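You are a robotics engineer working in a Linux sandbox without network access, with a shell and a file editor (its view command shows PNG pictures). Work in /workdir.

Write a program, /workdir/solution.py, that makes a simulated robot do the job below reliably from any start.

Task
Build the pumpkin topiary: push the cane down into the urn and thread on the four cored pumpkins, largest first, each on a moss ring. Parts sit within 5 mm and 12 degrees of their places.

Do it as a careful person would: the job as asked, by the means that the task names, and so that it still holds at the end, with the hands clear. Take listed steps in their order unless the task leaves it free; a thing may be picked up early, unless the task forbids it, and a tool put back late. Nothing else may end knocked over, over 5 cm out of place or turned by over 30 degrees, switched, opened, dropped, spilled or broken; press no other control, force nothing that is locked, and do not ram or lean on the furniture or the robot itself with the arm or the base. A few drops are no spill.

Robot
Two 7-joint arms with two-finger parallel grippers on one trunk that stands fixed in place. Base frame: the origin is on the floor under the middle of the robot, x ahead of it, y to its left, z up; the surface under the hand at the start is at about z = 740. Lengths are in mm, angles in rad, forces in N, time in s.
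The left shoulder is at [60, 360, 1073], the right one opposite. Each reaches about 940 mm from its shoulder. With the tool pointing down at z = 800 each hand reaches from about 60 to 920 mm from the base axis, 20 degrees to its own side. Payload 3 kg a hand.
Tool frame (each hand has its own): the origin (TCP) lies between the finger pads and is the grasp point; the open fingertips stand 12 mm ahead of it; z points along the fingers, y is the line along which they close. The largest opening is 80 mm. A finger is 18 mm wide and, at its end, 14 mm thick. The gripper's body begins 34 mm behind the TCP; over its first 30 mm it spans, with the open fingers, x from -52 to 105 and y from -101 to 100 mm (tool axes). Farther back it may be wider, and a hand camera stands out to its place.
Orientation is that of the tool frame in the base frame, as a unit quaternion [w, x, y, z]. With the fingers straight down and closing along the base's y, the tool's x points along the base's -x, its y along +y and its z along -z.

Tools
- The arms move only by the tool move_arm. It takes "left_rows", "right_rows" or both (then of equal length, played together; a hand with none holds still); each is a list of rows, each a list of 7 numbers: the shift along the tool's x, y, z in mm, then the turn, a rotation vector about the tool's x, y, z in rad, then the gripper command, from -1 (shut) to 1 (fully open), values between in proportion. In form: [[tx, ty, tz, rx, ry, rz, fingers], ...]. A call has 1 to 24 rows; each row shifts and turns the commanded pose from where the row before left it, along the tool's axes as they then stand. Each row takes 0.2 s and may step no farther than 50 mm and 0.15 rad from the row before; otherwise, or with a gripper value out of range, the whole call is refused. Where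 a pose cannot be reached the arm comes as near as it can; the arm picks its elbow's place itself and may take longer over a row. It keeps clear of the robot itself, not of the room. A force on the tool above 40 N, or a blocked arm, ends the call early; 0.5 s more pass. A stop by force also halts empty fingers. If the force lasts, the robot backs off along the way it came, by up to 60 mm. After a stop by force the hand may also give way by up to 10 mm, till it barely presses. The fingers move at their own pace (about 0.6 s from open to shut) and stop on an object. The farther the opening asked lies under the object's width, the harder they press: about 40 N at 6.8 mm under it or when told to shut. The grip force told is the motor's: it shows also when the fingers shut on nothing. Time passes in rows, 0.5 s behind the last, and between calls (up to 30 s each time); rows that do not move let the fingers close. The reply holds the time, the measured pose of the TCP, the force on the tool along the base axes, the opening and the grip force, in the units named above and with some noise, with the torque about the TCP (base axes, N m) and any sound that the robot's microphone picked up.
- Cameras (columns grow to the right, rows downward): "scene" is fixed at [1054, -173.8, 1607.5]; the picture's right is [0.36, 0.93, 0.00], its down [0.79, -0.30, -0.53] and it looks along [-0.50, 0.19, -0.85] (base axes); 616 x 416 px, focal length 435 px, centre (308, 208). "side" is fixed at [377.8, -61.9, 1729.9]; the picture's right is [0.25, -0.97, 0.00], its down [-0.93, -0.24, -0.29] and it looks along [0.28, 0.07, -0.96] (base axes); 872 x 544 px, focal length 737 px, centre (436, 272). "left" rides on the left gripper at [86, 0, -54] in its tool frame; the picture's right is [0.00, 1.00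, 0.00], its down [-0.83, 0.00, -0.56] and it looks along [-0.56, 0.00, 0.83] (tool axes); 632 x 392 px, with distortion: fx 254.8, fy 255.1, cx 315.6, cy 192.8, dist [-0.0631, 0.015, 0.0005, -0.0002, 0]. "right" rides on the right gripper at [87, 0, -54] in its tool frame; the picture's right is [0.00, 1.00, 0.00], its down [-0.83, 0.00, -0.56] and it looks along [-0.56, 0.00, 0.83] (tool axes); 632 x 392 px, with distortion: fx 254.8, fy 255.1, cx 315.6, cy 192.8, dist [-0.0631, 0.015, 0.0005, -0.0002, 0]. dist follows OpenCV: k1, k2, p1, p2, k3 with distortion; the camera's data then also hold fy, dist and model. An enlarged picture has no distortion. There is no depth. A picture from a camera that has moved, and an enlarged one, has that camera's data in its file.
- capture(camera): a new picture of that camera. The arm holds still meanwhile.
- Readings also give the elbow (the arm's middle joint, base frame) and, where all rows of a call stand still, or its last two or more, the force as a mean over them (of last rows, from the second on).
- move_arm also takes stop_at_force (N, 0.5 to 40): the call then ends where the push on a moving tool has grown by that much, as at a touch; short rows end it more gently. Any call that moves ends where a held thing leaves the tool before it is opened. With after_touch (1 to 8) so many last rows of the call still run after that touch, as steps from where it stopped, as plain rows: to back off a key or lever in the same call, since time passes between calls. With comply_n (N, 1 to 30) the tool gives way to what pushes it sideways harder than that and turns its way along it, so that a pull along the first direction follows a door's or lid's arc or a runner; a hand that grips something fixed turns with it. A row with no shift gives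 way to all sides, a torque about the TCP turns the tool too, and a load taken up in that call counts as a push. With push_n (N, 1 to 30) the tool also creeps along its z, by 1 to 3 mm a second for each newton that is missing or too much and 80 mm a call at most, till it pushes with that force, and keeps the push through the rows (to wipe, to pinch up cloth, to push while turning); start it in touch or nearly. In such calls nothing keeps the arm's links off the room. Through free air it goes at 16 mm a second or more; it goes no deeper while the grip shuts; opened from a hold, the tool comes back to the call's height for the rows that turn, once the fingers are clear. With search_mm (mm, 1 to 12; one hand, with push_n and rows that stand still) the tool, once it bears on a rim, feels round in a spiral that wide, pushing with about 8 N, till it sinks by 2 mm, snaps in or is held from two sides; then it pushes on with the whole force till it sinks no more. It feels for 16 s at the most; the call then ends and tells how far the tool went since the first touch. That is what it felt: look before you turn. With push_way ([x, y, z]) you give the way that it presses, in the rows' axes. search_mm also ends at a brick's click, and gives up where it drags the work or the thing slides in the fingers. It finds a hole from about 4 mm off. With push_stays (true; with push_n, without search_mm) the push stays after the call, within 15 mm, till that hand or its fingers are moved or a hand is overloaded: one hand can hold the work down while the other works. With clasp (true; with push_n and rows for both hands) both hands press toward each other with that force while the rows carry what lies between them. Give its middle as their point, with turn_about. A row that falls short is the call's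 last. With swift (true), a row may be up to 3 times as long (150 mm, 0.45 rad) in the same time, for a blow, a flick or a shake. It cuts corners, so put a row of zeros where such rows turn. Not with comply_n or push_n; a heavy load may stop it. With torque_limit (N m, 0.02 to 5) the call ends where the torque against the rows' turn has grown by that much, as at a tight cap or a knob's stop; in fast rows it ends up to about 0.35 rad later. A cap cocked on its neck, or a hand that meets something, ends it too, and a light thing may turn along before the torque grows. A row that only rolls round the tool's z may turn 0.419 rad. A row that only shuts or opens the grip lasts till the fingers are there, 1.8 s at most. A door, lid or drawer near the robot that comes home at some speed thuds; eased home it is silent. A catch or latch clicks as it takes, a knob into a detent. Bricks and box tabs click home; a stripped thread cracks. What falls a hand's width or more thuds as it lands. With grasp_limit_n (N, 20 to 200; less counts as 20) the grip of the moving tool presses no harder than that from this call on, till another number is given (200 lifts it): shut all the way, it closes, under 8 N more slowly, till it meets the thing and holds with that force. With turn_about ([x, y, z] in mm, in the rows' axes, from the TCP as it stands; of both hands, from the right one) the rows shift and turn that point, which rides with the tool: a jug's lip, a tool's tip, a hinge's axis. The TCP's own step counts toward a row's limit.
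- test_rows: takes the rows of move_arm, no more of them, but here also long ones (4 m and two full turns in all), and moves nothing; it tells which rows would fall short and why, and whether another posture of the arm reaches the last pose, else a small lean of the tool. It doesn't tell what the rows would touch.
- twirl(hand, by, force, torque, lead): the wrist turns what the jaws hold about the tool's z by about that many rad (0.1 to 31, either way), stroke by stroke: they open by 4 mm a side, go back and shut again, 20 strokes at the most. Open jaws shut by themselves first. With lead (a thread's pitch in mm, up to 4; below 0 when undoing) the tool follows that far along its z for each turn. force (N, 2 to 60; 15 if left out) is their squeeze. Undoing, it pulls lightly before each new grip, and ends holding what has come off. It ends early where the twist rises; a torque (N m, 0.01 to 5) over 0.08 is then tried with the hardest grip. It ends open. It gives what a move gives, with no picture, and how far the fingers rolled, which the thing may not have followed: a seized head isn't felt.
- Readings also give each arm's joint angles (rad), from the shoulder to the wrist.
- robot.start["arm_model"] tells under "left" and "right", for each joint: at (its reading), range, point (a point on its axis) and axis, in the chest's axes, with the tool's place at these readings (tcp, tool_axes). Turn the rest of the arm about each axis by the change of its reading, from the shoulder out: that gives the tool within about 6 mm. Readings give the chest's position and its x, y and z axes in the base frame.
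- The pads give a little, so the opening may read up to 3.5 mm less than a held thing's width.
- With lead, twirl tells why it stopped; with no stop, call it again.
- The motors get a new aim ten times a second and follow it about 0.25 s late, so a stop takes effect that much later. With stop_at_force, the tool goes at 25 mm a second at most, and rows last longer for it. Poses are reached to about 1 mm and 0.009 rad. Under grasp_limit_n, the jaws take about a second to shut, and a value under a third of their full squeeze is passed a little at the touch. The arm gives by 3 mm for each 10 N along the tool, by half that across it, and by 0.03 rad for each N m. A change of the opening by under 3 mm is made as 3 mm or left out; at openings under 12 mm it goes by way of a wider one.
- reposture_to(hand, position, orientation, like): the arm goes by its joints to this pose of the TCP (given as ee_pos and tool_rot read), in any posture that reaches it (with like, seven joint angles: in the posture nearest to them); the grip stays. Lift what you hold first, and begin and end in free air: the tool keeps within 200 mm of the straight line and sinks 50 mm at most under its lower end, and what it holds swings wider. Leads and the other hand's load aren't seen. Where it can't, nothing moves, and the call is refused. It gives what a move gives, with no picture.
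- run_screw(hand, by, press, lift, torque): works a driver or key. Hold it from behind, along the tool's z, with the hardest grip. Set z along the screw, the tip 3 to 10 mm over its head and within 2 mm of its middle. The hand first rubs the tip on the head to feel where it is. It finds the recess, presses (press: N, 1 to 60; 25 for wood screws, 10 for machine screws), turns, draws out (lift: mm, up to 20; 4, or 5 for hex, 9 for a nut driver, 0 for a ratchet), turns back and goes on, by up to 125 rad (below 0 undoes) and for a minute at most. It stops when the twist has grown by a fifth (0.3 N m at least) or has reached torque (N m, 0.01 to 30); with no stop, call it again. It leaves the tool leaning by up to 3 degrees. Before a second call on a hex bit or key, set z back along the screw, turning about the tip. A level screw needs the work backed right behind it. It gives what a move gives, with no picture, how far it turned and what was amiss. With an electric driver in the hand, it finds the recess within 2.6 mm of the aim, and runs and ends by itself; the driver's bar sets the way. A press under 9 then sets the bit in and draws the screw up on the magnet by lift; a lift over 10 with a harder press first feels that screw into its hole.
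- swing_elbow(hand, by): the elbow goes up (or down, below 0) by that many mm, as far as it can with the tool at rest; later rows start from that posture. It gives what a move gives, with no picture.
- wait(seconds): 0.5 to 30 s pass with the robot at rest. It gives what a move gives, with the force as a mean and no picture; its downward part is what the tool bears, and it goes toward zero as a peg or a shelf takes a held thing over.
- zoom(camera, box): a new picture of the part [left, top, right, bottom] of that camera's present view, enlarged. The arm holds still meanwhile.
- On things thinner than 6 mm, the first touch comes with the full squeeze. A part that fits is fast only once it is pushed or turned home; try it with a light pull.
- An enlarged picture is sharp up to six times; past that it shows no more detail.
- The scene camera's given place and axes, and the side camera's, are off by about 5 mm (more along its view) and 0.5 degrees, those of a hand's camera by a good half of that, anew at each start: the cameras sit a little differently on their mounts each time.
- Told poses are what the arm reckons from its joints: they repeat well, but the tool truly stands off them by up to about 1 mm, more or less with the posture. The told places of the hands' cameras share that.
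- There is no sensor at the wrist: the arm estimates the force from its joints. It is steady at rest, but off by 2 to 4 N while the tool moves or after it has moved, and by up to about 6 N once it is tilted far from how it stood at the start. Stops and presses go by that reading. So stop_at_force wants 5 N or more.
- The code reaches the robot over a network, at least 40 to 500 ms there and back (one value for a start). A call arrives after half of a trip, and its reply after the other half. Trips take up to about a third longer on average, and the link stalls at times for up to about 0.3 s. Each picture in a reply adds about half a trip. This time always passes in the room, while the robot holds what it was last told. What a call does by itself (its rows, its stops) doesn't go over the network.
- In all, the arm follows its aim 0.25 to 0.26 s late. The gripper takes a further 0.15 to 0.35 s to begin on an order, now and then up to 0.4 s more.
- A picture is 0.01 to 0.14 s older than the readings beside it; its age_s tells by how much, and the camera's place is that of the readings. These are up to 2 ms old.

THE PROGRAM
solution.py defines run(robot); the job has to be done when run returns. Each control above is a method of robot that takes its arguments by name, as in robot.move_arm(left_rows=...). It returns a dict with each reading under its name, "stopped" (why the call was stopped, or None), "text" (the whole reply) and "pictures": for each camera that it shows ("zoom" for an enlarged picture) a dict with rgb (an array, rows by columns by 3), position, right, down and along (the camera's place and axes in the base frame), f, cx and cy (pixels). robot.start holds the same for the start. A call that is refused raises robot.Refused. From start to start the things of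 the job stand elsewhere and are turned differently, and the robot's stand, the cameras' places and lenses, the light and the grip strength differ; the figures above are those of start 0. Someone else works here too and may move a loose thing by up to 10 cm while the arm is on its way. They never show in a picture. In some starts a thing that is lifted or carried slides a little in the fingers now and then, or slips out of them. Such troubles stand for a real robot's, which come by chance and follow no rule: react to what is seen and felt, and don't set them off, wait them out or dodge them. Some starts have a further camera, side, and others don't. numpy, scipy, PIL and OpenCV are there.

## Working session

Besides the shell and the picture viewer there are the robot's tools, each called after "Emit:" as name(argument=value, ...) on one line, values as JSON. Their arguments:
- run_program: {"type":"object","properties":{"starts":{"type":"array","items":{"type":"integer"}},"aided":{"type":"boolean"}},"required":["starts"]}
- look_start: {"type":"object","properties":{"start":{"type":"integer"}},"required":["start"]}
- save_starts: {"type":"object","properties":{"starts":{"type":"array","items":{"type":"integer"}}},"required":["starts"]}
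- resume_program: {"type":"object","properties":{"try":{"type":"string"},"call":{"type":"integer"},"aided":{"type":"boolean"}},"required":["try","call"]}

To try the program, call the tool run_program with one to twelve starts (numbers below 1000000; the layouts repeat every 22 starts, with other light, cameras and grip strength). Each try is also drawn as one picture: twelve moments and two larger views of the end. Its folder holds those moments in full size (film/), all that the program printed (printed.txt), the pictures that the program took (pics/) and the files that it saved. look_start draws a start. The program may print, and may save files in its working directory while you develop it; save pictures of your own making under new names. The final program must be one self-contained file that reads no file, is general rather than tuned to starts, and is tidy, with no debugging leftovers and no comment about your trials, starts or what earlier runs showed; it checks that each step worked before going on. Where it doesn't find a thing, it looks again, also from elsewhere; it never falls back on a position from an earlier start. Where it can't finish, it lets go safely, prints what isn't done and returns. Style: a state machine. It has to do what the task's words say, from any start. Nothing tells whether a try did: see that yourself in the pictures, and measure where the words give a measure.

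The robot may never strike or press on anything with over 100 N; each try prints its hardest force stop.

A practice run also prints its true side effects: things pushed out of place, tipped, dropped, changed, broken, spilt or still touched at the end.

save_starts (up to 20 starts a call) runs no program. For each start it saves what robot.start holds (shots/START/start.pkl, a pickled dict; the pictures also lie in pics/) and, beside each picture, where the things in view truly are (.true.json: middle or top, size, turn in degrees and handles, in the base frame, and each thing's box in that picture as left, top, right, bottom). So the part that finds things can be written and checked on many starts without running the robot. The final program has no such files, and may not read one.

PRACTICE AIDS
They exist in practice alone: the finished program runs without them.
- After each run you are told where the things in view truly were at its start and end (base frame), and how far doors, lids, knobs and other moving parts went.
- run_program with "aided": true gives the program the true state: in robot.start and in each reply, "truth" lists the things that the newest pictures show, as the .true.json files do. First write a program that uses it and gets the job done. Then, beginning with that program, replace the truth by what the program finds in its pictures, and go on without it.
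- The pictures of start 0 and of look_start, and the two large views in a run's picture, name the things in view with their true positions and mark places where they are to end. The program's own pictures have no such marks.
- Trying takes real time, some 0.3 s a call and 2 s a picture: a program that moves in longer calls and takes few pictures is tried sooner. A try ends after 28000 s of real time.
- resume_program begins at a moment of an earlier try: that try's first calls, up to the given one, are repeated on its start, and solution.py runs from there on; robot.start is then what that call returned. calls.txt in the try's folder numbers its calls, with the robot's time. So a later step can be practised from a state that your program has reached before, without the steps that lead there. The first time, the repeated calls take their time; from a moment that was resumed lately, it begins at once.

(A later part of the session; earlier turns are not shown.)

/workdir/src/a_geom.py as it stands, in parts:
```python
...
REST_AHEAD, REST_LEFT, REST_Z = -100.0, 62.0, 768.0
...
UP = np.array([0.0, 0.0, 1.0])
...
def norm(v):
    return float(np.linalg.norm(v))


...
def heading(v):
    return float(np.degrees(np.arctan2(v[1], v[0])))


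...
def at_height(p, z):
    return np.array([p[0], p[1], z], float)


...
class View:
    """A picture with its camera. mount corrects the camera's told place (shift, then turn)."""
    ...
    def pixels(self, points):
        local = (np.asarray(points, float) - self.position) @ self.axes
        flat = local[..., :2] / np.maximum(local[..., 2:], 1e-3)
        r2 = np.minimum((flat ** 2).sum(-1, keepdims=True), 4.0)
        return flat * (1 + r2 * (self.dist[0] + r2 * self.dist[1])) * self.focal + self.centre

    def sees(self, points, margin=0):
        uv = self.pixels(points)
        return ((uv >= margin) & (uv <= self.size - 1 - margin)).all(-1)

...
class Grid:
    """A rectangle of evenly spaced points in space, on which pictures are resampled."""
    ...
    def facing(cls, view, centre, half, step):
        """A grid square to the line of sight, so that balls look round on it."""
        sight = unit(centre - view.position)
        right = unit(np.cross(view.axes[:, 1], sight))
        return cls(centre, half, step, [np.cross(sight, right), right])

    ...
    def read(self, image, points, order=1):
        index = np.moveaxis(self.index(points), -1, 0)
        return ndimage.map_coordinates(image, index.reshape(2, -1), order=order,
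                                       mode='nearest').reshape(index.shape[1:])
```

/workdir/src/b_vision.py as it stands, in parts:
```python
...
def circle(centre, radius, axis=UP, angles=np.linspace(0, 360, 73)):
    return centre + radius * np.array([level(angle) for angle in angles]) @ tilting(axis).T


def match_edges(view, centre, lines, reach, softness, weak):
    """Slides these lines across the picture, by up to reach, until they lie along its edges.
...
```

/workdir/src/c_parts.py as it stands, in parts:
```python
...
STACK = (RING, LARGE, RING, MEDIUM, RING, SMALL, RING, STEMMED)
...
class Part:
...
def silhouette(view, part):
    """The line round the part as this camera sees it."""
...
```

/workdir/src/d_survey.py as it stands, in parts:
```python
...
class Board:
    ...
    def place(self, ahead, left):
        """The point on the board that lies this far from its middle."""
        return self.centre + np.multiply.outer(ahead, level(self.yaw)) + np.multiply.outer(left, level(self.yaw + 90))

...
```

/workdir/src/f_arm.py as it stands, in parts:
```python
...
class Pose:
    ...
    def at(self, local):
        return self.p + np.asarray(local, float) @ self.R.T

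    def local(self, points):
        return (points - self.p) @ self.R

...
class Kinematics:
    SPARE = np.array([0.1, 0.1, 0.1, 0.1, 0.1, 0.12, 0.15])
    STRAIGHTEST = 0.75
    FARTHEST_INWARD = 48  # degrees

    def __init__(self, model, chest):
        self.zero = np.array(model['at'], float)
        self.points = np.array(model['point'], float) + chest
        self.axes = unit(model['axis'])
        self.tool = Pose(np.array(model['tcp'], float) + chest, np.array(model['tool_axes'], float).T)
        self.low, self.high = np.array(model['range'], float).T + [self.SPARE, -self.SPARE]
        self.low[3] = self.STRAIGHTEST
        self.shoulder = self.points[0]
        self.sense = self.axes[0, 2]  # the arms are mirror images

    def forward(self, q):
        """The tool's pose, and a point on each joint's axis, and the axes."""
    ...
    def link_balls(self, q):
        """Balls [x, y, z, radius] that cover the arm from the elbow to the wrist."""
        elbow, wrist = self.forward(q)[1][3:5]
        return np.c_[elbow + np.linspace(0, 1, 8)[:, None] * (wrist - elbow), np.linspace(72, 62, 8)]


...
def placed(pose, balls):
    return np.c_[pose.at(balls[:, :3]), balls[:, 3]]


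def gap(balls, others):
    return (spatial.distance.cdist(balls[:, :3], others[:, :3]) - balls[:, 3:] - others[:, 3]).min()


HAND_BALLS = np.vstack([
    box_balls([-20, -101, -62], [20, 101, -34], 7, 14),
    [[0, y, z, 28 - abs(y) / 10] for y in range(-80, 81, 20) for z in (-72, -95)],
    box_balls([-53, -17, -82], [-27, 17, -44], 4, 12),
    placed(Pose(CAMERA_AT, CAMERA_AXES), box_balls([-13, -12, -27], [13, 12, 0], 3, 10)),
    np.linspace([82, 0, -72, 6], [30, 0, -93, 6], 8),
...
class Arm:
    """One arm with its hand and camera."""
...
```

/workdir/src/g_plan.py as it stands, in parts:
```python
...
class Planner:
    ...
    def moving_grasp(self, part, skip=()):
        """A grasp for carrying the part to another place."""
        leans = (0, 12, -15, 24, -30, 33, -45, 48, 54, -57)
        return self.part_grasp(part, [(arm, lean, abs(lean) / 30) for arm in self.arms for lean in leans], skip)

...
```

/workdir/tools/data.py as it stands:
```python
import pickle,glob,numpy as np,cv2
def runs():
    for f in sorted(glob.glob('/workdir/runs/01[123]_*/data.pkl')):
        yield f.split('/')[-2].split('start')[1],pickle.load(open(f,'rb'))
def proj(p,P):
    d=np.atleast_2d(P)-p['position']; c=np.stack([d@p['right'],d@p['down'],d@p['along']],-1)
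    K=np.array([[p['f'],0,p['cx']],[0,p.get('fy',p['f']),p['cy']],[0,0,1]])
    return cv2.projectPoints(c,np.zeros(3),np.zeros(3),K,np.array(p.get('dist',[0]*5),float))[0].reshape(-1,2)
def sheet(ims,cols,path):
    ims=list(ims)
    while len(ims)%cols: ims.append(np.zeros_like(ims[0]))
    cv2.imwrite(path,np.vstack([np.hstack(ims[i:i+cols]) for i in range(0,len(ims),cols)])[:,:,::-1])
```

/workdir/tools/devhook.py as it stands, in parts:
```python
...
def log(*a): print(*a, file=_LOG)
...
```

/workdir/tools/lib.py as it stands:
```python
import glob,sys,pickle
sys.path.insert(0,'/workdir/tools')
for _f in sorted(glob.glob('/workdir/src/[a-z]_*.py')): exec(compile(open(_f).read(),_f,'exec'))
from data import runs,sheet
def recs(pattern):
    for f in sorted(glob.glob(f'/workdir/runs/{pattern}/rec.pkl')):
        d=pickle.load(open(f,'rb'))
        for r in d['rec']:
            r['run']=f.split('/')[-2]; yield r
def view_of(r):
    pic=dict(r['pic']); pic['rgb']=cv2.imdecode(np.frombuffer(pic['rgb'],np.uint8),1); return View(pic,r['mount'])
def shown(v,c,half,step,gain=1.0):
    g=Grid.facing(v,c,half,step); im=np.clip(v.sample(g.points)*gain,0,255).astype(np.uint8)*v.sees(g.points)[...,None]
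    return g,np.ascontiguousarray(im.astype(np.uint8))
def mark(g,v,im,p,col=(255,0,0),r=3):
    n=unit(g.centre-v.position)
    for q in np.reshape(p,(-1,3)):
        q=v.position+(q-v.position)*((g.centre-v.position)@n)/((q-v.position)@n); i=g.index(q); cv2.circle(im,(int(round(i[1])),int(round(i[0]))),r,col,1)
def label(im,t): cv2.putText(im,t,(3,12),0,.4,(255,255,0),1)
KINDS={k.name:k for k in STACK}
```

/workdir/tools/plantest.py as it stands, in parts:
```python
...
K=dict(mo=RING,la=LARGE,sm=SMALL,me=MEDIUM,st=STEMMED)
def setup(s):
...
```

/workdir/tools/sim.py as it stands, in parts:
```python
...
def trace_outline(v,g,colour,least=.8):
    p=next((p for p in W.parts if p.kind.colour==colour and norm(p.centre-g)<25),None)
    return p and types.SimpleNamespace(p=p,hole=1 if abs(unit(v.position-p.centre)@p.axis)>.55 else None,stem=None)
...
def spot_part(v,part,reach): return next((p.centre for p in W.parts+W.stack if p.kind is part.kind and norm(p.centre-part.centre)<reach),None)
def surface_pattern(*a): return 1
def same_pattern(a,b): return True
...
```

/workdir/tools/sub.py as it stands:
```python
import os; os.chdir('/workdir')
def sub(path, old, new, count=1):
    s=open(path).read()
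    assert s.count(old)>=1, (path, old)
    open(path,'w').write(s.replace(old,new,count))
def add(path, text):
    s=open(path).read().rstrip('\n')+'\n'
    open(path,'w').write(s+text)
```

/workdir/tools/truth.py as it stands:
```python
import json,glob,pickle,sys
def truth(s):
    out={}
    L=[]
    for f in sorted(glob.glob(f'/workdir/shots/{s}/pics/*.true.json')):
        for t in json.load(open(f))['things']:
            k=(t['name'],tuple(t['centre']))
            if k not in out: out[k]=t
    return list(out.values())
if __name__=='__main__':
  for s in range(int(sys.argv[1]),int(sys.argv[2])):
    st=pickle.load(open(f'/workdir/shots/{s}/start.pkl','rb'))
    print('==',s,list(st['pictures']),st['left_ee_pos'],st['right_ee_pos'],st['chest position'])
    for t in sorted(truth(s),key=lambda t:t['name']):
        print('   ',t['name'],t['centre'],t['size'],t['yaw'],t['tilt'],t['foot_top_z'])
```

```bash
cd /workdir && cat > tools/drops.py <<'EOF'
import sys,glob,pickle,re,numpy as np
np.set_printoptions(precision=0,suppress=True,linewidth=200)
for d in sorted(glob.glob(f'/workdir/runs/{sys.argv[1]}')):
    try: L=open(d+'/log.txt').read().split('\n')
    except: continue
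    idx=[i for i,l in enumerate(L) if 'left the tool' in l and l.startswith('   call')]
    if not idx: continue
    try: R=pickle.load(open(d+'/rec.pkl','rb'))
    except: continue
    M={m[0]:m for m in R.get('moves',[])}
    for i in idx:
        n=int(L[i].split()[1]); row=re.search(r'row (\d+)',L[i]); pk=[l for l in L[:i] if ' pick t=' in l][-1]
        if n not in M: continue
        m=M[n]; prev=max(k for k in M if k<n and M[k][1]==m[1]); t0=float(re.search(r't=(\d+)',pk).group(1))
        before=[r for r in R['rec'] if r['n']<n and r['truth']]; after=[r for r in R['rec'] if n<r['n']<n+30 and r['truth']]
        ld=[l for l in before[-1]['loads'] if l]; name=ld[0][0] if ld else None
        old=[t['centre'] for r in before[-40:] for t in r['truth']]
        new={(t['name'][:6],tuple(t['centre']),t.get('tilt')) for r in after for t in r['truth'] if t['name'][:4] in('moss','larg','medi','smal','stem','gard') and all(np.linalg.norm(np.subtract(t['centre'],o))>6 for o in old)}
        print(d[-11:],n,name,'row',row and row.group(1),'of',len(m[5]),'dt %.1f'%(m[6]-t0),'from',np.array(M[prev][3]),'at',np.array(m[3]),'->',new,L[i+1].split()[1])
EOF
python3 tools/drops.py '0[12][0-9]_*' | cut -c1-260
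```

```text
017_start10 461 moss ring row 20 of 23 dt 8.4 from [ 739.   93. 1030.] at [682. 219. 932.] -> set() recover
017_start16 397 moss ring row 3 of 24 dt 1.0 from [586.  71. 828.] at [586.  71. 878.] -> {('moss r', (589.0, 72.0, 759.0), 0)} aim_part
017_start18 118 small pumpkin row 9 of 24 dt 2.3 from [670. 259. 837.] at [655. 161. 866.] -> {('small ', (657.0, 160.0, 767.0), 180)} turn_over
017_start18 867 moss ring row 24 of 24 dt 26.0 from [ 709. -109. 1059.] at [ 654.  -60. 1030.] -> set() give_up
/017_start6 307 moss ring row 23 of 24 dt 5.4 from [668. 240. 828.] at [ 706.  194. 1006.] -> {('moss r', (767.0, 193.0, 759.0), 0)} aim_part
020_start10 202 large pumpkin row 5 of 10 dt 1.8 from [ 698. -143.  832.] at [712. -74. 927.] -> {('large ', (699.0, -96.0, 771.0), 0)} aim_part
/020_start3 263 moss ring row 8 of 24 dt 2.0 from [736.  26. 828.] at [ 736.   27. 1047.] -> {('moss r', (737.0, 26.0, 759.0), 0)} aim_part
/020_start4 332 moss ring row 21 of 24 dt 4.6 from [587.  62. 828.] at [652.  43. 924.] -> {('moss r', (688.0, 38.0, 759.0), 0)} aim_part
/020_start5 189 large pumpkin row 8 of 12 dt 2.7 from [ 790. -221.  832.] at [ 749. -122.  963.] -> {('large ', (750.0, -135.0, 771.0), 0)} aim_part
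/020_start5 398 moss ring row 24 of 24 dt 5.4 from [613. 182. 828.] at [ 660.  140. 1011.] -> {('moss r', (879.0, 67.0, 757.0), 40)} aim_part
/020_start5 817 stemmed pumpkin row 4 of 4 dt 25.8 from [752. 187. 768.] at [752. 187. 848.] -> set() pick
/020_start5 915 stemmed pumpkin row 4 of 4 dt 28.2 from [753. 186. 768.] at [752. 186. 848.] -> {('stemme', (754.0, 193.0, 771.0), 0)} pick
/020_start5 1433 stemmed pumpkin row 2 of 2 dt 0.8 from [752. 186. 848.] at [752. 186. 828.] -> set() set_down
/020_start5 1914 stemmed pumpkin row 2 of 2 dt 2.5 from [751. 186. 829.] at [752. 186. 792.] -> set() set_down
/020_start5 3183 stemmed pumpkin row 2 of 2 dt 2.6 from [752. 186. 829.] at [753. 186. 794.] -> {('stemme', (604.0, 175.0, 774.0), 61)} set_down
/020_start5 3184 stemmed pumpkin row 9 of 9 dt 5.1 from [753. 186. 794.] at [ 706.  234. 1083.] -> {('stemme', (604.0, 175.0, 774.0), 61)} take_stock
/020_start5 4300 stemmed pumpkin row 1 of 1 dt 3.6 from [658. 187. 793.] at [658. 185. 795.] -> set() set_down
/020_start5 4301 stemmed pumpkin row 3 of 8 dt 4.8 from [658. 185. 795.] at [641. 184. 865.] -> set() take_stock
/020_start5 4917 stemmed pumpkin row 4 of 4 dt 29.0 from [657. 186. 768.] at [656. 186. 848.] -> {('stemme', (653.0, 172.0, 771.0), 0)} pick
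/020_start5 6654 stemmed pumpkin row 1 of 2 dt 1.2 from [658. 165. 828.] at [658. 165. 826.] -> set() set_down
/020_start6 311 small pumpkin row 8 of 16 dt 2.2 from [741. 275. 828.] at [754. 215. 912.] -> {('small ', (764.0, 250.0, 767.0), 0)} aim_part
/020_start6 412 moss ring row 8 of 9 dt 1.5 from [663. 218. 828.] at [ 752.  138. 1002.] -> {('moss r', (739.0, 142.0, 759.0), 0)} aim_part
/020_start6 475 moss ring row 16 of 16 dt 9.3 from [ 756.   44. 1032.] at [695. 169. 828.] -> {('moss r', (694.0, 164.0, 759.0), 0)} recover
```

```bash
cd /workdir && for s in 13 4 18 3 6; do echo == $s; grep -h "TROUBLE\|call" runs/020_start$s/log.txt | cut -c1-230 | head -24; done
```

```text
== 13
193 aim_part TROUBLE the large pumpkin has shifted in the fingers ['0.90@1.1', 'pat0.84@2.0', '0.79@2.7']
239 aim_part TROUBLE the large pumpkin has shifted in the fingers ['0.89@0.8', 'pat0.85@1.8', '0.81@2.7']
441 aim_part TROUBLE the small pumpkin has shifted in the fingers ['0.78@3.1', 'pat0.87@1.8', '0.85@2.7']
565 aim_part TROUBLE the stemmed pumpkin has shifted in the fingers ['0.89@1.8', 'pat0.86@2.0', '0.59@0.7']
== 4
160 aim_part TROUBLE the moss ring has shifted in the fingers ['0.90@0.2', 'pat0.74@2.9', '0.76@5.2']
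234 aim_part TROUBLE the large pumpkin has shifted in the fingers ['0.90@0.2', 'pat0.72@3.2', '0.71@4.0']
   call 332 left stopped in row 21 (left hand): the held thing left the tool; the commanded pose is now the [] [652.4, 43.0, 924.4] [1.0, -2.2, -0.9]
331 aim_part TROUBLE the left hand lost what it held []
372 aim_part TROUBLE the moss ring has shifted in the fingers ['0.85@1.8', 'pat0.13@1.8', '0.72@4.0']
567 approach_part TROUBLE the stemmed pumpkin is no longer where it was ['0.25@0.5']
602 approach_part TROUBLE the stemmed pumpkin is no longer where it was ['0.28@1.0']
630 approach_part TROUBLE the stemmed pumpkin is no longer where it was ['0.26@0.5']
== 18
242 aim_part TROUBLE the moss ring has shifted in the fingers ['0.91@1.2', 'pat0.46@0.8', '0.76@2.0']
== 3
161 approach_part TROUBLE the moss ring is no longer where it was ['0.29@11.9']
   call 263 left stopped in row 8 (left hand): the held thing left the tool; the commanded pose is now the  ['heard: thud'] [736.3, 26.7, 1047.3] [-0.1, 1.5, -1.2]
262 aim_part TROUBLE the left hand lost what it held []
308 aim_part TROUBLE the moss ring has shifted in the fingers ['0.96@0.6', 'pat0.24@5.1', '0.63@3.2']
   call 317 left stopped in row 9 (left hand): the force on the tool changed by as much as was asked; the c [] [670.1, 292.9, 776.0] [-1.0, 1.2, 0.2]
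   call 563 left stopped in row 8 (left hand): the force on the tool changed by as much as was asked; the c [] [667.7, 53.5, 778.4] [-0.7, 1.4, -0.5]
560 pick TROUBLE the hand met something on its way in []
== 6
   call 311 left stopped in row 8 (left hand): the held thing left the tool; the commanded pose is now the  ['heard: thud'] [753.6, 214.6, 911.5] [-0.5, 1.0, 2.3]
310 aim_part TROUBLE the left hand lost what it held []
   call 390 right stopped in row 9 (right hand): the force on the tool changed by as much as was asked; the  [] [673.0, 167.7, 769.0] [1.4, -2.0, 4.3]
   call 412 left stopped in row 8 (left hand): the held thing left the tool; the commanded pose is now the  ['heard: thud'] [751.5, 137.6, 1001.6] [-0.6, 0.9, 0.9]
411 aim_part TROUBLE the left hand lost what it held []
470 aim_part TROUBLE the moss ring has shifted in the fingers ['0.97@1.7', 'pat0.21@2.0', '0.78@3.0']
   call 475 left stopped in row 16 (left hand): the held thing left the tool; the commanded pose is now the ['heard: thud'] [694.9, 169.0, 827.5] [-1.4, 1.3, 1.0]
474 recover TROUBLE the left hand lost what it held []
529 approach_part TROUBLE the stemmed pumpkin is no longer where it was ['0.50@9.0']
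587 approach_part TROUBLE the stemmed pumpkin is no longer where it was ['0.49@8.5']
636 approach_part TROUBLE the stemmed pumpkin is no longer where it was ['0.51@9.0']
683 approach_part TROUBLE the stemmed pumpkin is no longer where it was ['0.51@9.0']
712 approach_part TROUBLE the stemmed pumpkin is no longer where it was ['0.51@8.5']
766 approach_part TROUBLE the stemmed pumpkin is no longer where it was ['0.49@8.5']
807 approach_part TROUBLE the stemmed pumpkin is no longer where it was ['0.51@9.0']
855 approach_part TROUBLE the stemmed pumpkin is no longer where it was ['0.53@8.7']
882 approach_part TROUBLE the stemmed pumpkin is no longer where it was ['0.50@8.5']
919 approach_part TROUBLE the stemmed pumpkin is no longer where it was ['0.51@9.0']
970 approach_part TROUBLE the stemmed pumpkin is no longer where it was ['0.51@8.5']
```

```bash
cd /workdir && cat > tools/slides.py <<'EOF'
import sys; _p=sys.argv[1:]; exec(open('/workdir/tools/lib.py').read())
np.set_printoptions(precision=1,suppress=True,linewidth=200)
rows=[]
for pat in _p:
  first=None
  for r in recs(pat):
    if 'look_at_part' not in r['caller']: continue
    l=[l for l in r['loads'] if l][0]; P=Pose(*r['pose']); kind=KINDS[l[0]]; part=Part(kind,P.at(l[1]),P.R@l[2]); v=view_of(r)
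    T=[t for t in r['truth'] if t['name'][:4]==kind.name[:4]]
    if not T: continue
    t=min(T,key=lambda t:norm(t['centre']-part.centre)); loc=P.local(np.array(t['centre'],float)); tilt=min(t['tilt'],180-t['tilt'])
    pt=surface_pattern(v,part)
    if r['state']=='pick': first=(pt,loc,tilt); continue
    if r['state']=='aim_part' and first:
        same_pattern(first[0],pt); m=spot_part(v,part,9)
        rows.append((r['run'][-7:],r['n'],kind.name[:2],tilt,norm(loc-first[1]),*same_pattern.fit,(loc-first[1])@P.R.T))
rows.sort(key=lambda x:-(x[3]/5+x[4]/3+x[6]+3*(1-x[5])))
for x in rows[:32]: print('%s %d %s tilt %d shift %.1f | fit %.2f @%.1f'%x[:7],x[7])
print(len(rows))
EOF
python3 tools/slides.py '017_*' '020_start[1346789]*'
```

```text
_start3 314 mo tilt 1 shift 5.4 | fit 0.24 @5.1 [ 0.9 -1.9 -5. ]
_start4 376 mo tilt 0 shift 2.7 | fit 0.13 @1.8 [ 0.1 -1.8 -2. ]
_start6 474 mo tilt 1 shift 1.3 | fit 0.21 @2.0 [ 0.2 -1.2 -0.4]
_start4 240 la tilt 2 shift 0.9 | fit 0.72 @3.2 [-0.4  0.7 -0.4]
_start4 166 mo tilt 0 shift 3.1 | fit 0.74 @2.9 [ 0.1  2.2 -2.1]
start17 316 sm tilt 1 shift 2.0 | fit 0.61 @1.4 [-1.1 -1.7 -0.4]
start10 381 sm tilt 1 shift 1.6 | fit 0.63 @1.4 [-0.9  1.2 -0.5]
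start13 197 la tilt 0 shift 1.4 | fit 0.84 @2.0 [-1.2  0.5 -0.3]
start13 571 st tilt 1 shift 0.9 | fit 0.86 @2.0 [0.7 0.5 0.2]
start13 445 sm tilt 1 shift 1.3 | fit 0.87 @1.8 [-0.9  0.7 -0.6]
start18 248 mo tilt 1 shift 0.5 | fit 0.46 @0.8 [ 0.1 -0.5 -0.1]
start18 595 mo tilt 1 shift 1.1 | fit 0.66 @1.1 [-0.1 -0.2 -1.1]
start13 315 la tilt 1 shift 1.3 | fit 0.85 @1.6 [-0.2  1.  -0.8]
start18 354 mo tilt 1 shift 1.2 | fit 0.73 @1.3 [-0.5  1.1  0.4]
start13 393 me tilt 1 shift 1.1 | fit 0.88 @1.7 [-0.5  0.8 -0.6]
start13 243 la tilt 0 shift 1.1 | fit 0.85 @1.8 [ 0.2  0.9 -0.6]
_start6 361 sm tilt 1 shift 1.8 | fit 0.76 @0.9 [ 0.  -1.8 -0.2]
_start8 278 me tilt 1 shift 1.6 | fit 0.83 @1.1 [-1.   0.9 -0.8]
_start3 491 sm tilt 1 shift 1.3 | fit 0.65 @0.6 [ 0.3 -1.3  0.2]
_start1 372 sm tilt 0 shift 0.8 | fit 0.74 @1.2 [0.3 0.4 0.6]
_start3 413 me tilt 0 shift 2.4 | fit 0.83 @0.9 [ 0.4 -2.3  0.8]
_start9 466 st tilt 2 shift 1.2 | fit 0.82 @0.9 [-1.   0.2  0.6]
start14 390 st tilt 2 shift 0.7 | fit 0.87 @1.1 [-0.6  0.2  0.1]
_start3 607 st tilt 1 shift 1.7 | fit 0.84 @0.9 [-0.5 -1.6 -0.1]
start13 419 mo tilt 0 shift 1.7 | fit 0.90 @1.3 [-1.5  0.8 -0.1]
_start1 227 mo tilt 0 shift 1.9 | fit 0.91 @1.2 [-0.8  1.7  0.4]
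_start6 256 me tilt 0 shift 1.7 | fit 0.89 @1.2 [ 0.3 -1.4 -0.8]
start14 285 me tilt 1 shift 1.3 | fit 0.82 @0.9 [ 0.2 -1.3 -0. ]
start16 523 sm tilt 1 shift 0.5 | fit 0.74 @0.9 [-0.4  0.3 -0.1]
start13 493 sm tilt 1 shift 0.9 | fit 0.69 @0.6 [-0.8 -0.2 -0. ]
_start4 482 mo tilt 0 shift 1.0 | fit 0.88 @1.2 [-0.7 -0.4 -0.6]
_start1 323 me tilt 0 shift 0.6 | fit 0.86 @1.2 [0.4 0.5 0. ]
134
```

```bash
cd /workdir && cat > /tmp/v.py <<'EOF'
exec(open('/workdir/tools/lib.py').read())
want={('020_start3',314),('020_start4',376),('020_start6',474),('020_start4',240),('020_start4',166),('020_start13',197),('020_start18',248),('020_start13',571)}
A=[];B=[]
for run in sorted({w[0] for w in want}):
  for r in recs(run):
    if 'look_at_part' not in r['caller']: continue
    l=[l for l in r['loads'] if l][0]; P=Pose(*r['pose']); kind=KINDS[l[0]]; c=P.at(l[1]); v=view_of(r)
    t=min([t for t in r['truth'] if t['name'][:4]==kind.name[:4]],key=lambda t:norm(t['centre']-c))
    g,im=shown(v,c,36,.36,1.3); label(im,f"{run[-7:]} {r['n']} y{t['yaw']-heading(P.R[:,1]):.0f}")
    if r['state']=='pick': first=im
    if (run,r['n']) in want: A.append(first); B.append(im)
cv2.imwrite('/workdir/view/pat.png',np.vstack([np.hstack(A),np.hstack(B)])[...,::-1])
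EOF
python3 /tmp/v.py
```

```text
(no output)
```

View /workdir/view/pat.png

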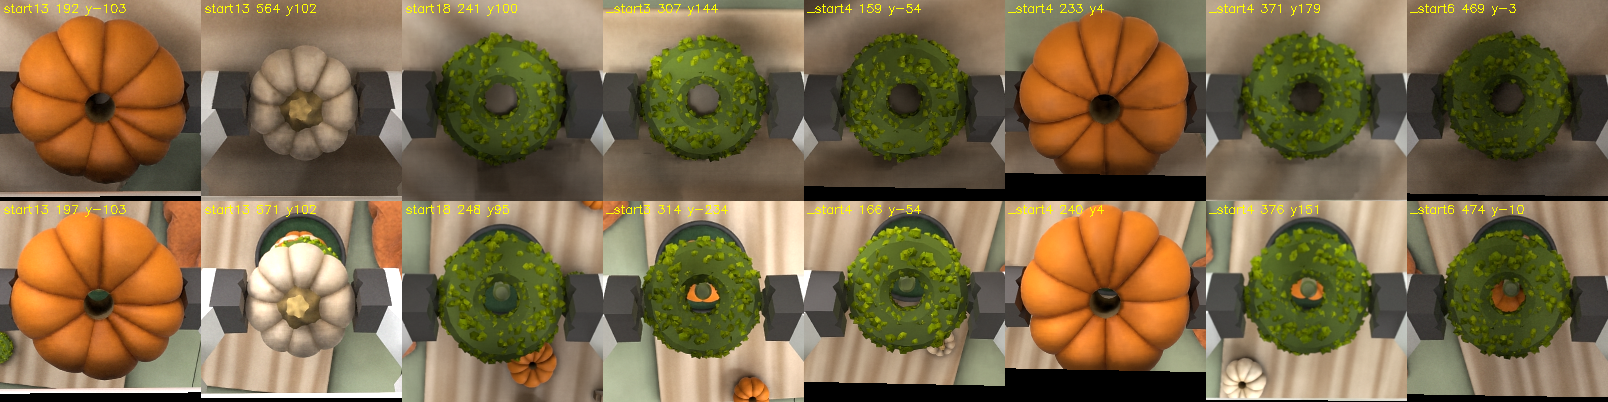

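```bash
cd /workdir && cat > /tmp/v.py <<'EOF'
exec(open('/workdir/tools/lib.py').read())
np.set_printoptions(precision=1,suppress=True,linewidth=200)
ims=[]
for run,lo,hi in (('020_start6',529,600),('020_start4',567,680),('020_start3',555,600)):
  for r in recs(run):
    if r['state']!='approach_part' or not lo<=r['n']<=hi: continue
    kind=KINDS[r['part'][0]]; part=Part(kind,r['part'][1],r['part'][2]); v=view_of(r)
    t=min([t for t in r['truth'] if t['name'][:4]==kind.name[:4]],key=lambda t:norm(t['centre']-part.centre))
    g,im=shown(v,part.centre,40,.33,1.3); mark(g,v,im,silhouette(v,part)[::6],r=1); m,f=match_edges(v,part.centre,[silhouette(v,part)],12,1.,.04); mark(g,v,im,m,(0,255,0))
    o=trace_outline(v,part.centre,kind.colour)
    if o: mark(g,v,im,o.line[::2],(0,0,255),1)
    label(im,f"{run[-7:]} {r['n']} {f:.2f}"); ims.append(im); print(run,r['n'],part.centre,part.axis,t['centre'],t['tilt'],o and (norm(o.middle-part.centre),o.q))
cv2.imwrite('/workdir/view/pat.png',np.vstack([np.hstack(ims[:4]),np.hstack(ims[4:8])])[...,::-1])
EOF
python3 /tmp/v.py; grep -A3 -B6 "560 pick" runs/020_start3/log.txt | cut -c1-250
```

```text
020_start6 533 [ 564.3 -133.3  757.9] [-0.6 -0.1  0.8] [561.0, -135.0, 761.0] 39 (0.9930015067379715, (0.99, 0.18))
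020_start6 592 [ 564.3 -133.6  758. ] [-0.6 -0.   0.8] [561.0, -135.0, 761.0] 39 (0.7314868266762221, (0.98, 0.18))
020_start4 572 [ 810.1 -152.3  766. ] [0. 0. 1.] [810.0, -153.0, 771.0] 0 (0.8267020512031897, (0.92, 0.22))
020_start4 607 [ 809.8 -152.1  766. ] [0. 0. 1.] [810.0, -153.0, 771.0] 0 (0.9116454582477327, (0.92, 0.21))
020_start4 635 [ 809.9 -151.8  766. ] [0. 0. 1.] [810.0, -153.0, 771.0] 0 (1.0409239195319173, (0.92, 0.22))
020_start4 674 [ 809.9 -151.9  766. ] [0. 0. 1.] [810.0, -153.0, 771.0] 0 (1.3578357890987898, (0.92, 0.22))
020_start3 560 [669.6  47.2 766. ] [0. 0. 1.] [669.0, 47.0, 771.0] 0 (0.44041980425170396, (1.0, 0.23))
020_start3 594 [670.1  47.  766. ] [0. 0. 1.] [669.0, 47.0, 771.0] 0 (0.2808802051556615, (0.99, 0.23))
547 thread t=934 cpu=0.0 
551 check_stack t=943 cpu=0.1 (('', [('iron u', [782.0, 183.0, 782.0], 0), ('moss r', [782.0, 182.0, 815.0], 0), ('moss r', [781.0, 184.0, 965.0], 0), ('moss r', [783.0, 184.0, 919.0], 0), ('moss r', [782.0, 184.0, 869.0], 0), ('garden', [782.0, 184.
554 advance t=943 cpu=0.0 
554 choose t=943 cpu=0.1 
554 approach_part t=957 cpu=0.9 ((('st', ([669.6,  47.2, 766. ])), 'left', 'lean', -45, 'held', ([-4.,  0.,  7.]), 'yaw', 108), ['0.48@0.0'])
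   call 563 left stopped in row 8 (left hand): the force on the tool changed by as much as was asked; the c [] [667.7, 53.5, 778.4] [-0.7, 1.4, -0.5]
560 pick TROUBLE the hand met something on its way in []
565 recover t=966 cpu=0.0 
567 take_stock t=982 cpu=7.6 (([('st', ([669.6,  47.2, 766. ]), False)], None), ['0.74@2.1', '0.72@1.2'])
585 choose t=982 cpu=0.0 
```

View /workdir/view/pat.png

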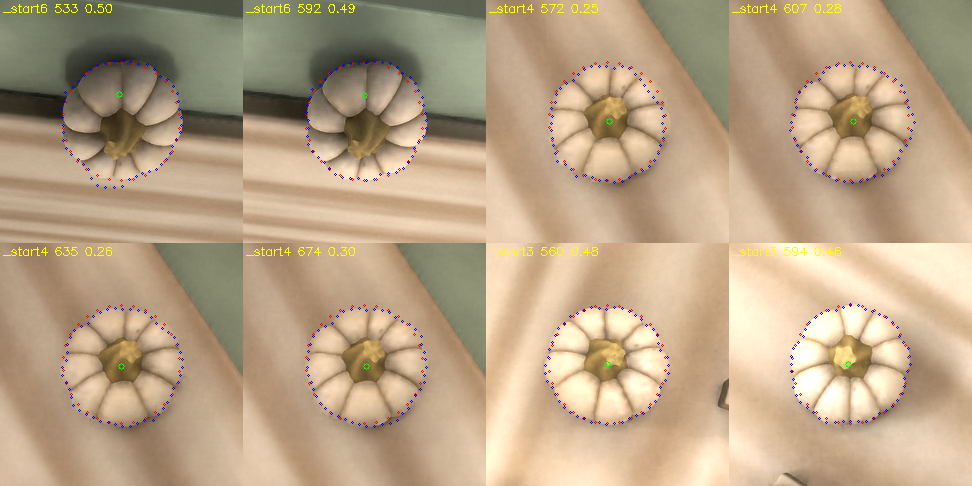

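```bash
cd /workdir && cat > /tmp/v.py <<'EOF'
import sys; sys.argv=['x']; __name__='d'
exec(open('/workdir/tools/plantest.py').read())
ims=[]
for s in (0,1,3,5,17,9):
    st=pickle.load(open(f'/workdir/shots/{s}/start.pkl','rb')); robot=types.SimpleNamespace(start=st)
    arms=[Arm(robot,h,dict(st)) for h in('left','right')]
    for cam in ('side','scene'):
        if cam not in st['pictures']: continue
        v=View(st['pictures'][cam]); im=cv2.resize(st['pictures'][cam]['rgb'],None,fx=2,fy=2,interpolation=cv2.INTER_CUBIC)
        n=0
        for a in arms:
            B=np.vstack([a.kinematics.link_balls(a.joints),placed(a.pose,HAND_BALLS[-5:])])
            for b in B:
                ax=Grid.facing(v,b[:3],1,1).axes; t=np.linspace(0,6.3,40); pts=b[:3]+b[3]*np.c_[np.cos(t),np.sin(t)]@ax
                if ((pts-v.position)@v.axes[:,2]).min()>50: cv2.polylines(im,[(v.pixels(pts)*2).astype(np.int32)],False,(255,0,0),1); n+=v.sees(b[:3])
        if n>=6: im=cv2.resize(im,(800,520)); label(im,f'{s} {cam} {n}'); ims.append((n,im))
ims=[i for n,i in sorted(ims,key=lambda x:-x[0])[:4]]; print(len(ims))
cv2.imwrite('/workdir/view/arm.png',np.vstack([np.hstack(ims[:2]),np.hstack(ims[2:4])])[...,::-1])
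EOF
python3 /tmp/v.py
```

```text
4
```

View /workdir/view/arm.png

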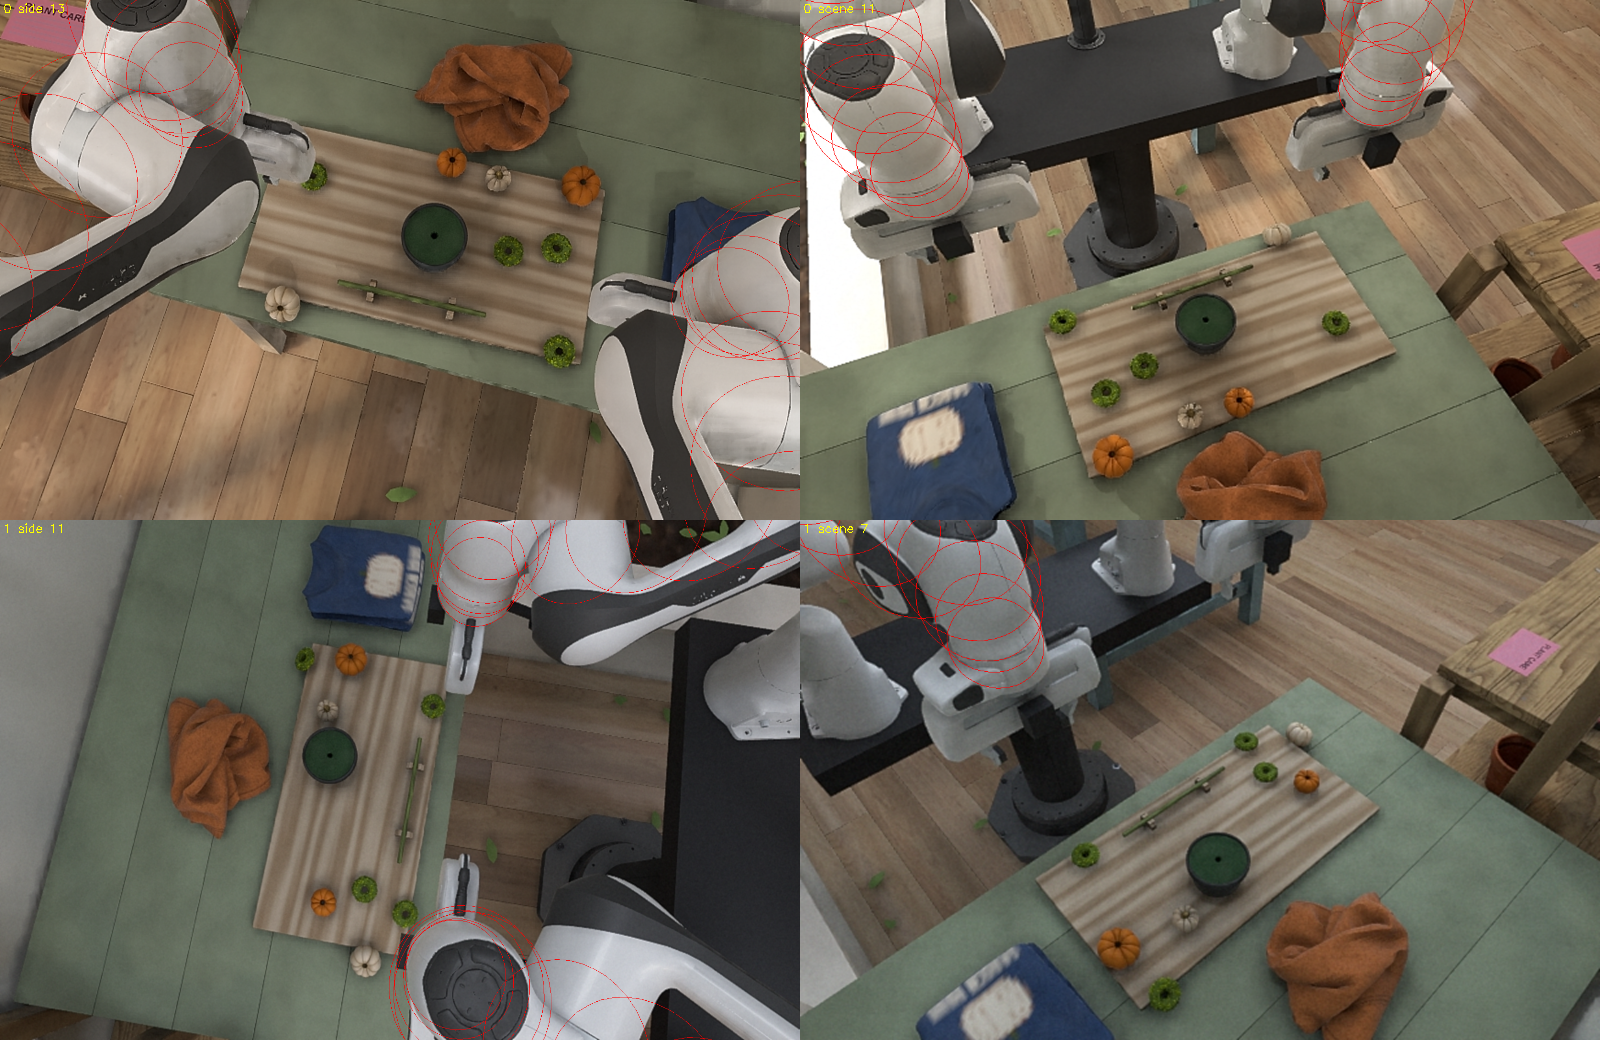

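```bash
cd /workdir && cat > /tmp/e.py <<'EOF'
exec(open('/workdir/tools/sub.py').read())
sub('/workdir/src/f_arm.py','''        elbow, wrist = self.forward(q)[1][3:5]
        return np.c_[elbow + np.linspace(0, 1, 8)[:, None] * (wrist - elbow), np.linspace(72, 62, 8)]
''','''        _, points, axes = self.forward(q)
        back, inward, radius = self.FOREARM.T
        forearm = points[5] - np.outer(back, axes[4] * self.sense) + np.outer(inward, axes[5] * self.sense)
        return np.vstack([np.c_[forearm, radius], np.c_[points[3] + np.outer([-45, 45], axes[3]), [62, 62]]])
''')
sub('/workdir/src/f_arm.py','''    FARTHEST_INWARD = 48  # degrees
''','''    FARTHEST_INWARD = 48  # degrees
    # Balls along the forearm: how far back from the wrist, how far to the arm's inner side, radius.
    FOREARM = np.array([[0, 0, 54], [0, 40, 56], [0, 78, 56], [45, 85, 48], [90, 82, 44], [135, 72, 44],
                        [175, 45, 50], [215, 10, 60], [265, 0, 60], [315, 0, 60]])
''')
EOF
python3 /tmp/e.py; cat >> /tmp/v.py <<'EOF'
np.set_printoptions(precision=2,suppress=True)
for a in arms:
    p,pts,ax=a.kinematics.forward(a.joints); print(a.side,a.kinematics.sense,pts[3:].round(),ax[3:],p.p)
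EOF
python3 /tmp/v.py
```

```text
4
left -1.0 [[ -18.  357. 1390.]
 [ 360.  273. 1319.]
 [ 360.  273. 1319.]
 [ 446.  256. 1212.]] [[ 0.23  0.97  0.07]
 [-0.9   0.19  0.38]
 [ 0.2   0.98 -0.  ]
 [-0.    0.    1.  ]] [ 446.06  255.41 1111.72]
right 1.0 [[ 181. -323. 1374.]
 [ 537. -200. 1263.]
 [ 537. -200. 1263.]
 [ 620. -171. 1156.]] [[-0.32  0.95  0.01]
 [ 0.83  0.29 -0.48]
 [-0.33  0.94 -0.  ]
 [-0.   -0.   -1.  ]] [ 619.94 -170.99 1055.79]
```

View /workdir/view/arm.png

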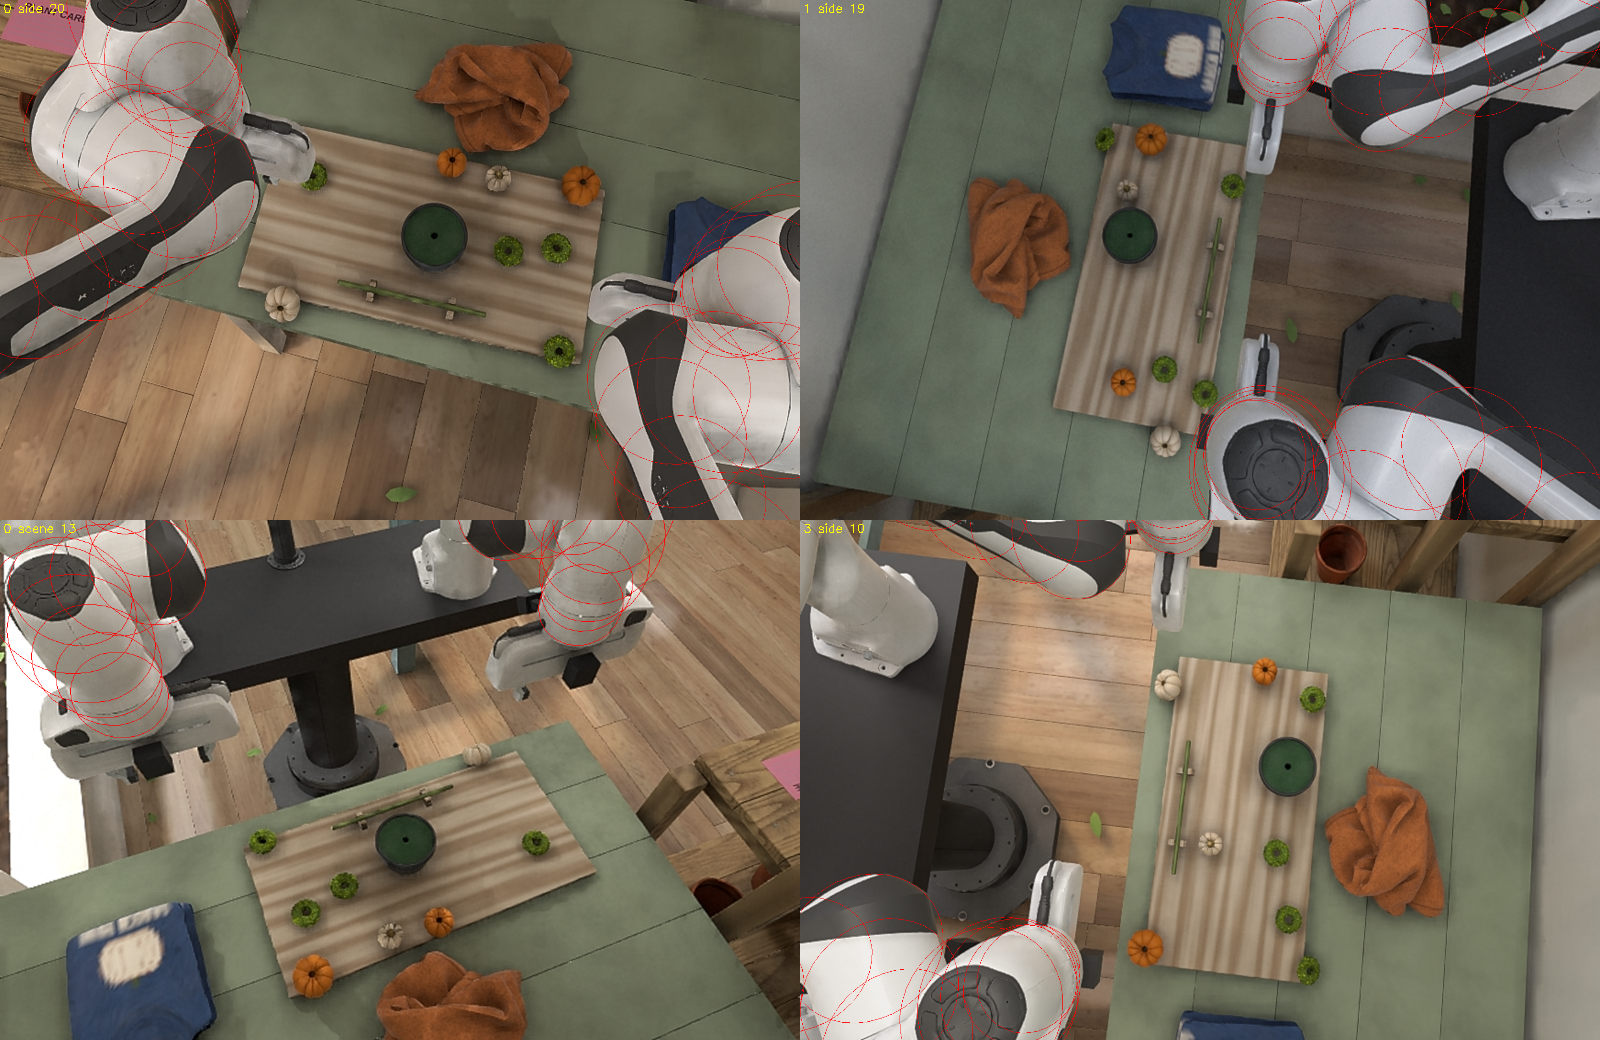

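```bash
cd /workdir && cat > /tmp/e.py <<'EOF'
exec(open('/workdir/tools/sub.py').read())
sub('/workdir/src/f_arm.py','''np.c_[points[3] + np.outer([-45, 45], axes[3]), [62, 62]]])''','''np.r_[points[3], 72]])''')
EOF
python3 /tmp/e.py; cat > /tmp/v.py <<'EOF'
import sys; sys.argv=['x']; __name__='d'
exec(open('/workdir/tools/plantest.py').read())
S,P,arms=setup(0); KK={a.side:a.kinematics for a in arms}
for d in sorted(glob.glob('/workdir/runs/0[12][07]_*')):
    if d.endswith('020_start5') or not glob.glob(d+'/rec.pkl'): continue
    R=pickle.load(open(d+'/rec.pkl','rb')); n0=min([r['n'] for r in R['rec'] if r['state']=='check_cane'],default=None)
    if n0 is None: continue
    hole=R['rec'][-1]['hole']; cane=np.c_[np.linspace(at_height(hole,810),at_height(hole,986),30),np.full(30,4)]
    g=sorted((round(gap(KK[m[1]].link_balls(np.array(m[2])),cane)),m[0],m[1][0]) for m in R['moves'] if m[0]>n0)
    print(d[-11:],g[:3])
EOF
python3 /tmp/v.py; cat > tools/zones.py <<'EOF'
import sys; _a=sys.argv[1:]; sys.argv=['x']; __name__='d'
exec(open('/workdir/tools/plantest.py').read())
for spec in _a:
    l,k=spec.split(':'); S,P,arms=setup(int(l)); kind=K[k]; S.parts=[]; S.lying=None; S.standing=True; S.stacked=max(i for i,x in enumerate(STACK) if x is kind)
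    print(spec,'hole',S.hole[:2],'board',S.board.centre[:2]); t0=time.time()
    for ahead in range(130,-131,-26):
        s=''
        for left in range(250,-251,-25):
            c=S.board.place(ahead,left)+kind.half*UP
            if norm((c-S.hole)[:2])<44+kind.radius: s+=' O'; continue
            if np.hypot(ahead-REST_AHEAD,abs(left)-REST_LEFT)<18+kind.radius: s+=' r'; continue
            p=Part(kind,c,UP,True); S.parts=[p]
            s+=' .' if P.moving_grasp(p) else ' p' if hasattr(P,'pushing') and P.pushing(p) else ' X'
        print(s,flush=True)
    print(round(time.time()-t0))
EOF
export OMP_NUM_THREADS=1; python3 tools/zones.py 7:mo 5:me > /tmp/z1 & python3 tools/zones.py 12:mo 3:mo > /tmp/z2; wait; paste /tmp/z1 /tmp/z2
```

```text
/017_start1 [(89, 266, 'r'), (91, 267, 'r'), (91, 268, 'r')]
017_start10 [(76, 702, 'l'), (77, 703, 'l'), (79, 522, 'l')]
017_start14 [(85, 454, 'l'), (86, 417, 'l'), (87, 297, 'l')]
017_start16 [(18, 245, 'r'), (18, 246, 'r'), (19, 244, 'r')]
017_start18 [(100, 330, 'r'), (101, 329, 'r'), (113, 300, 'l')]
/017_start6 [(85, 277, 'l'), (86, 276, 'l'), (86, 278, 'l')]
020_start10 [(42, 366, 'l'), (45, 377, 'l'), (47, 368, 'l')]
020_start13 [(97, 329, 'r'), (97, 331, 'r'), (97, 332, 'r')]
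020_start14 [(50, 324, 'l'), (54, 335, 'l'), (56, 328, 'l')]
020_start17 [(12, 329, 'l'), (17, 332, 'l'), (17, 333, 'l')]
020_start18 [(11, 401, 'r'), (12, 403, 'r'), (13, 404, 'r')]
/020_start3 [(51, 197, 'l'), (64, 291, 'l'), (66, 198, 'l')]
/020_start4 [(76, 171, 'r'), (76, 172, 'r'), (79, 168, 'r')]
/020_start6 [(74, 632, 'l'), (82, 248, 'l'), (87, 246, 'l')]
/020_start8 [(55, 329, 'l'), (59, 340, 'l'), (71, 332, 'l')]
/020_start9 [(80, 269, 'l'), (80, 270, 'l'), (83, 268, 'l')]
7:mo hole [702. -61.] board [715. -48.]	12:mo hole [754. -19.] board [714. -19.]
 . . . . . . . . X X X X X . . . . . . . .	 . . . . . . . X X X X X X . . . . . . . .
 . . . . . . . . X X X X . . . . . . . . .	 . . . . . . . . X X O X X . . . . . . . .
 . . . . . . . . . X X X . . . . . . . . .	 . . . . . . . . O O O O O . . . . . . . .
 . . . . . . . . . X O O X . . . . . . . .	 . . . . . . . . O O O O O . . . . . . . .
 . . . . . . . . . O O O O . . . . . . . .	 . . . . . . . . O O O O O . . . . . . . .
 . . . . . . . . O O O O O O . . . . . . .	 . . . . . . . . O O O O O . . . . . . . .
 . . . . . . . . O O O O O O . . . . . . .	 . . . . . . . . . . O . . . . . . . . . .
 . . . . . . . . . O O O O . . . . . . . .	 . . . . . . . . . . . . . . . . . . . . .
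 . . . . . . . r r . O O r r . . . . . . .	 . . . . . . . r r . . . r r . . . . . . .
 . . . . . . r r r r . r r r r . . . . . .	 . . . . . . r r r r . r r r r . . . . . .
 . . . . . . . r r . . . r r . . . . . . .	 . . . . . . . r r . . . r r . . . . . . .
57	39
5:me hole [694.  15.] board [715.  40.]	3:mo hole [782. 183.] board [712. 102.]
 . . . . . . . . . X X X X . . . . . . . .	 . . . . . X O O X X X X . . . . . . . . .
 . . . . . . . . . . X X X . . . . . . . .	 . . . . . O O O O O X . . . . . . . . . .
 . . . . . . . . . . . X X . . . . . . . .	 . . . . . O O O O O . . . . . . . . . . .
 . . . . . . . . . . X X X . . . . . . . .	 . . . . . O O O O O . . . . . . . . . . .
 . . . . . . . . . O O O O O . . . . . . .	 . . . . . O O O O . . . . . . . . . . . .
 . . . . . . . . . O O O O O . . . . . . .	 . . . . . . . . . . . . . . . . . . . . .
 . . . . . . . . . O O O O O . . . . . . .	 . . . . . . . . . . . . . . . . . . . . .
 . . . . . . . . . O O O O O . . . . . . .	 . . . . . . . . . . . . . . . . . . . . .
 . . . . . . r r r r O O O r r . . . . . .	 . . . . . . . r r . . . r r . . . . . . .
 . . . . . . r r r r . r r r r . . . . . .	 . . . . . . r r r r . r r r r . . . . . .
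 . . . . . . . r r . . . r r . . . . . . .	 . . . . . . . r r . . . r r . . . . . . .
64	42
```

```bash
cd /workdir; cat > /tmp/v.py <<'EOF'
exec(open('/workdir/tools/lib.py').read())
ims=[]
for run,st in (('020_start14','check_stack'),('020_start9','aim_cane'),('020_start17','inspect'),('020_start8','check_cane')):
  for r in recs(run):
    if r['state']!=st: continue
    v=view_of(r); h=r['hole']; c=at_height(h,785 if st!='inspect' else 970)
    if not v.sees(at_height(h,760)) and st!='inspect': continue
    g,im=shown(v,c,66,.33,2.0)
    for z,rad,col in ((812,48,(255,0,0)),(752,48,(255,0,0)),(752,38,(0,0,255))): mark(g,v,im,circle(at_height(h,z),rad),col,1)
    ims.append(im); break
cv2.imwrite('/workdir/view/pat.png',np.hstack(ims)[...,::-1])
EOF
python3 /tmp/v.py
```

```text
(no output)
```

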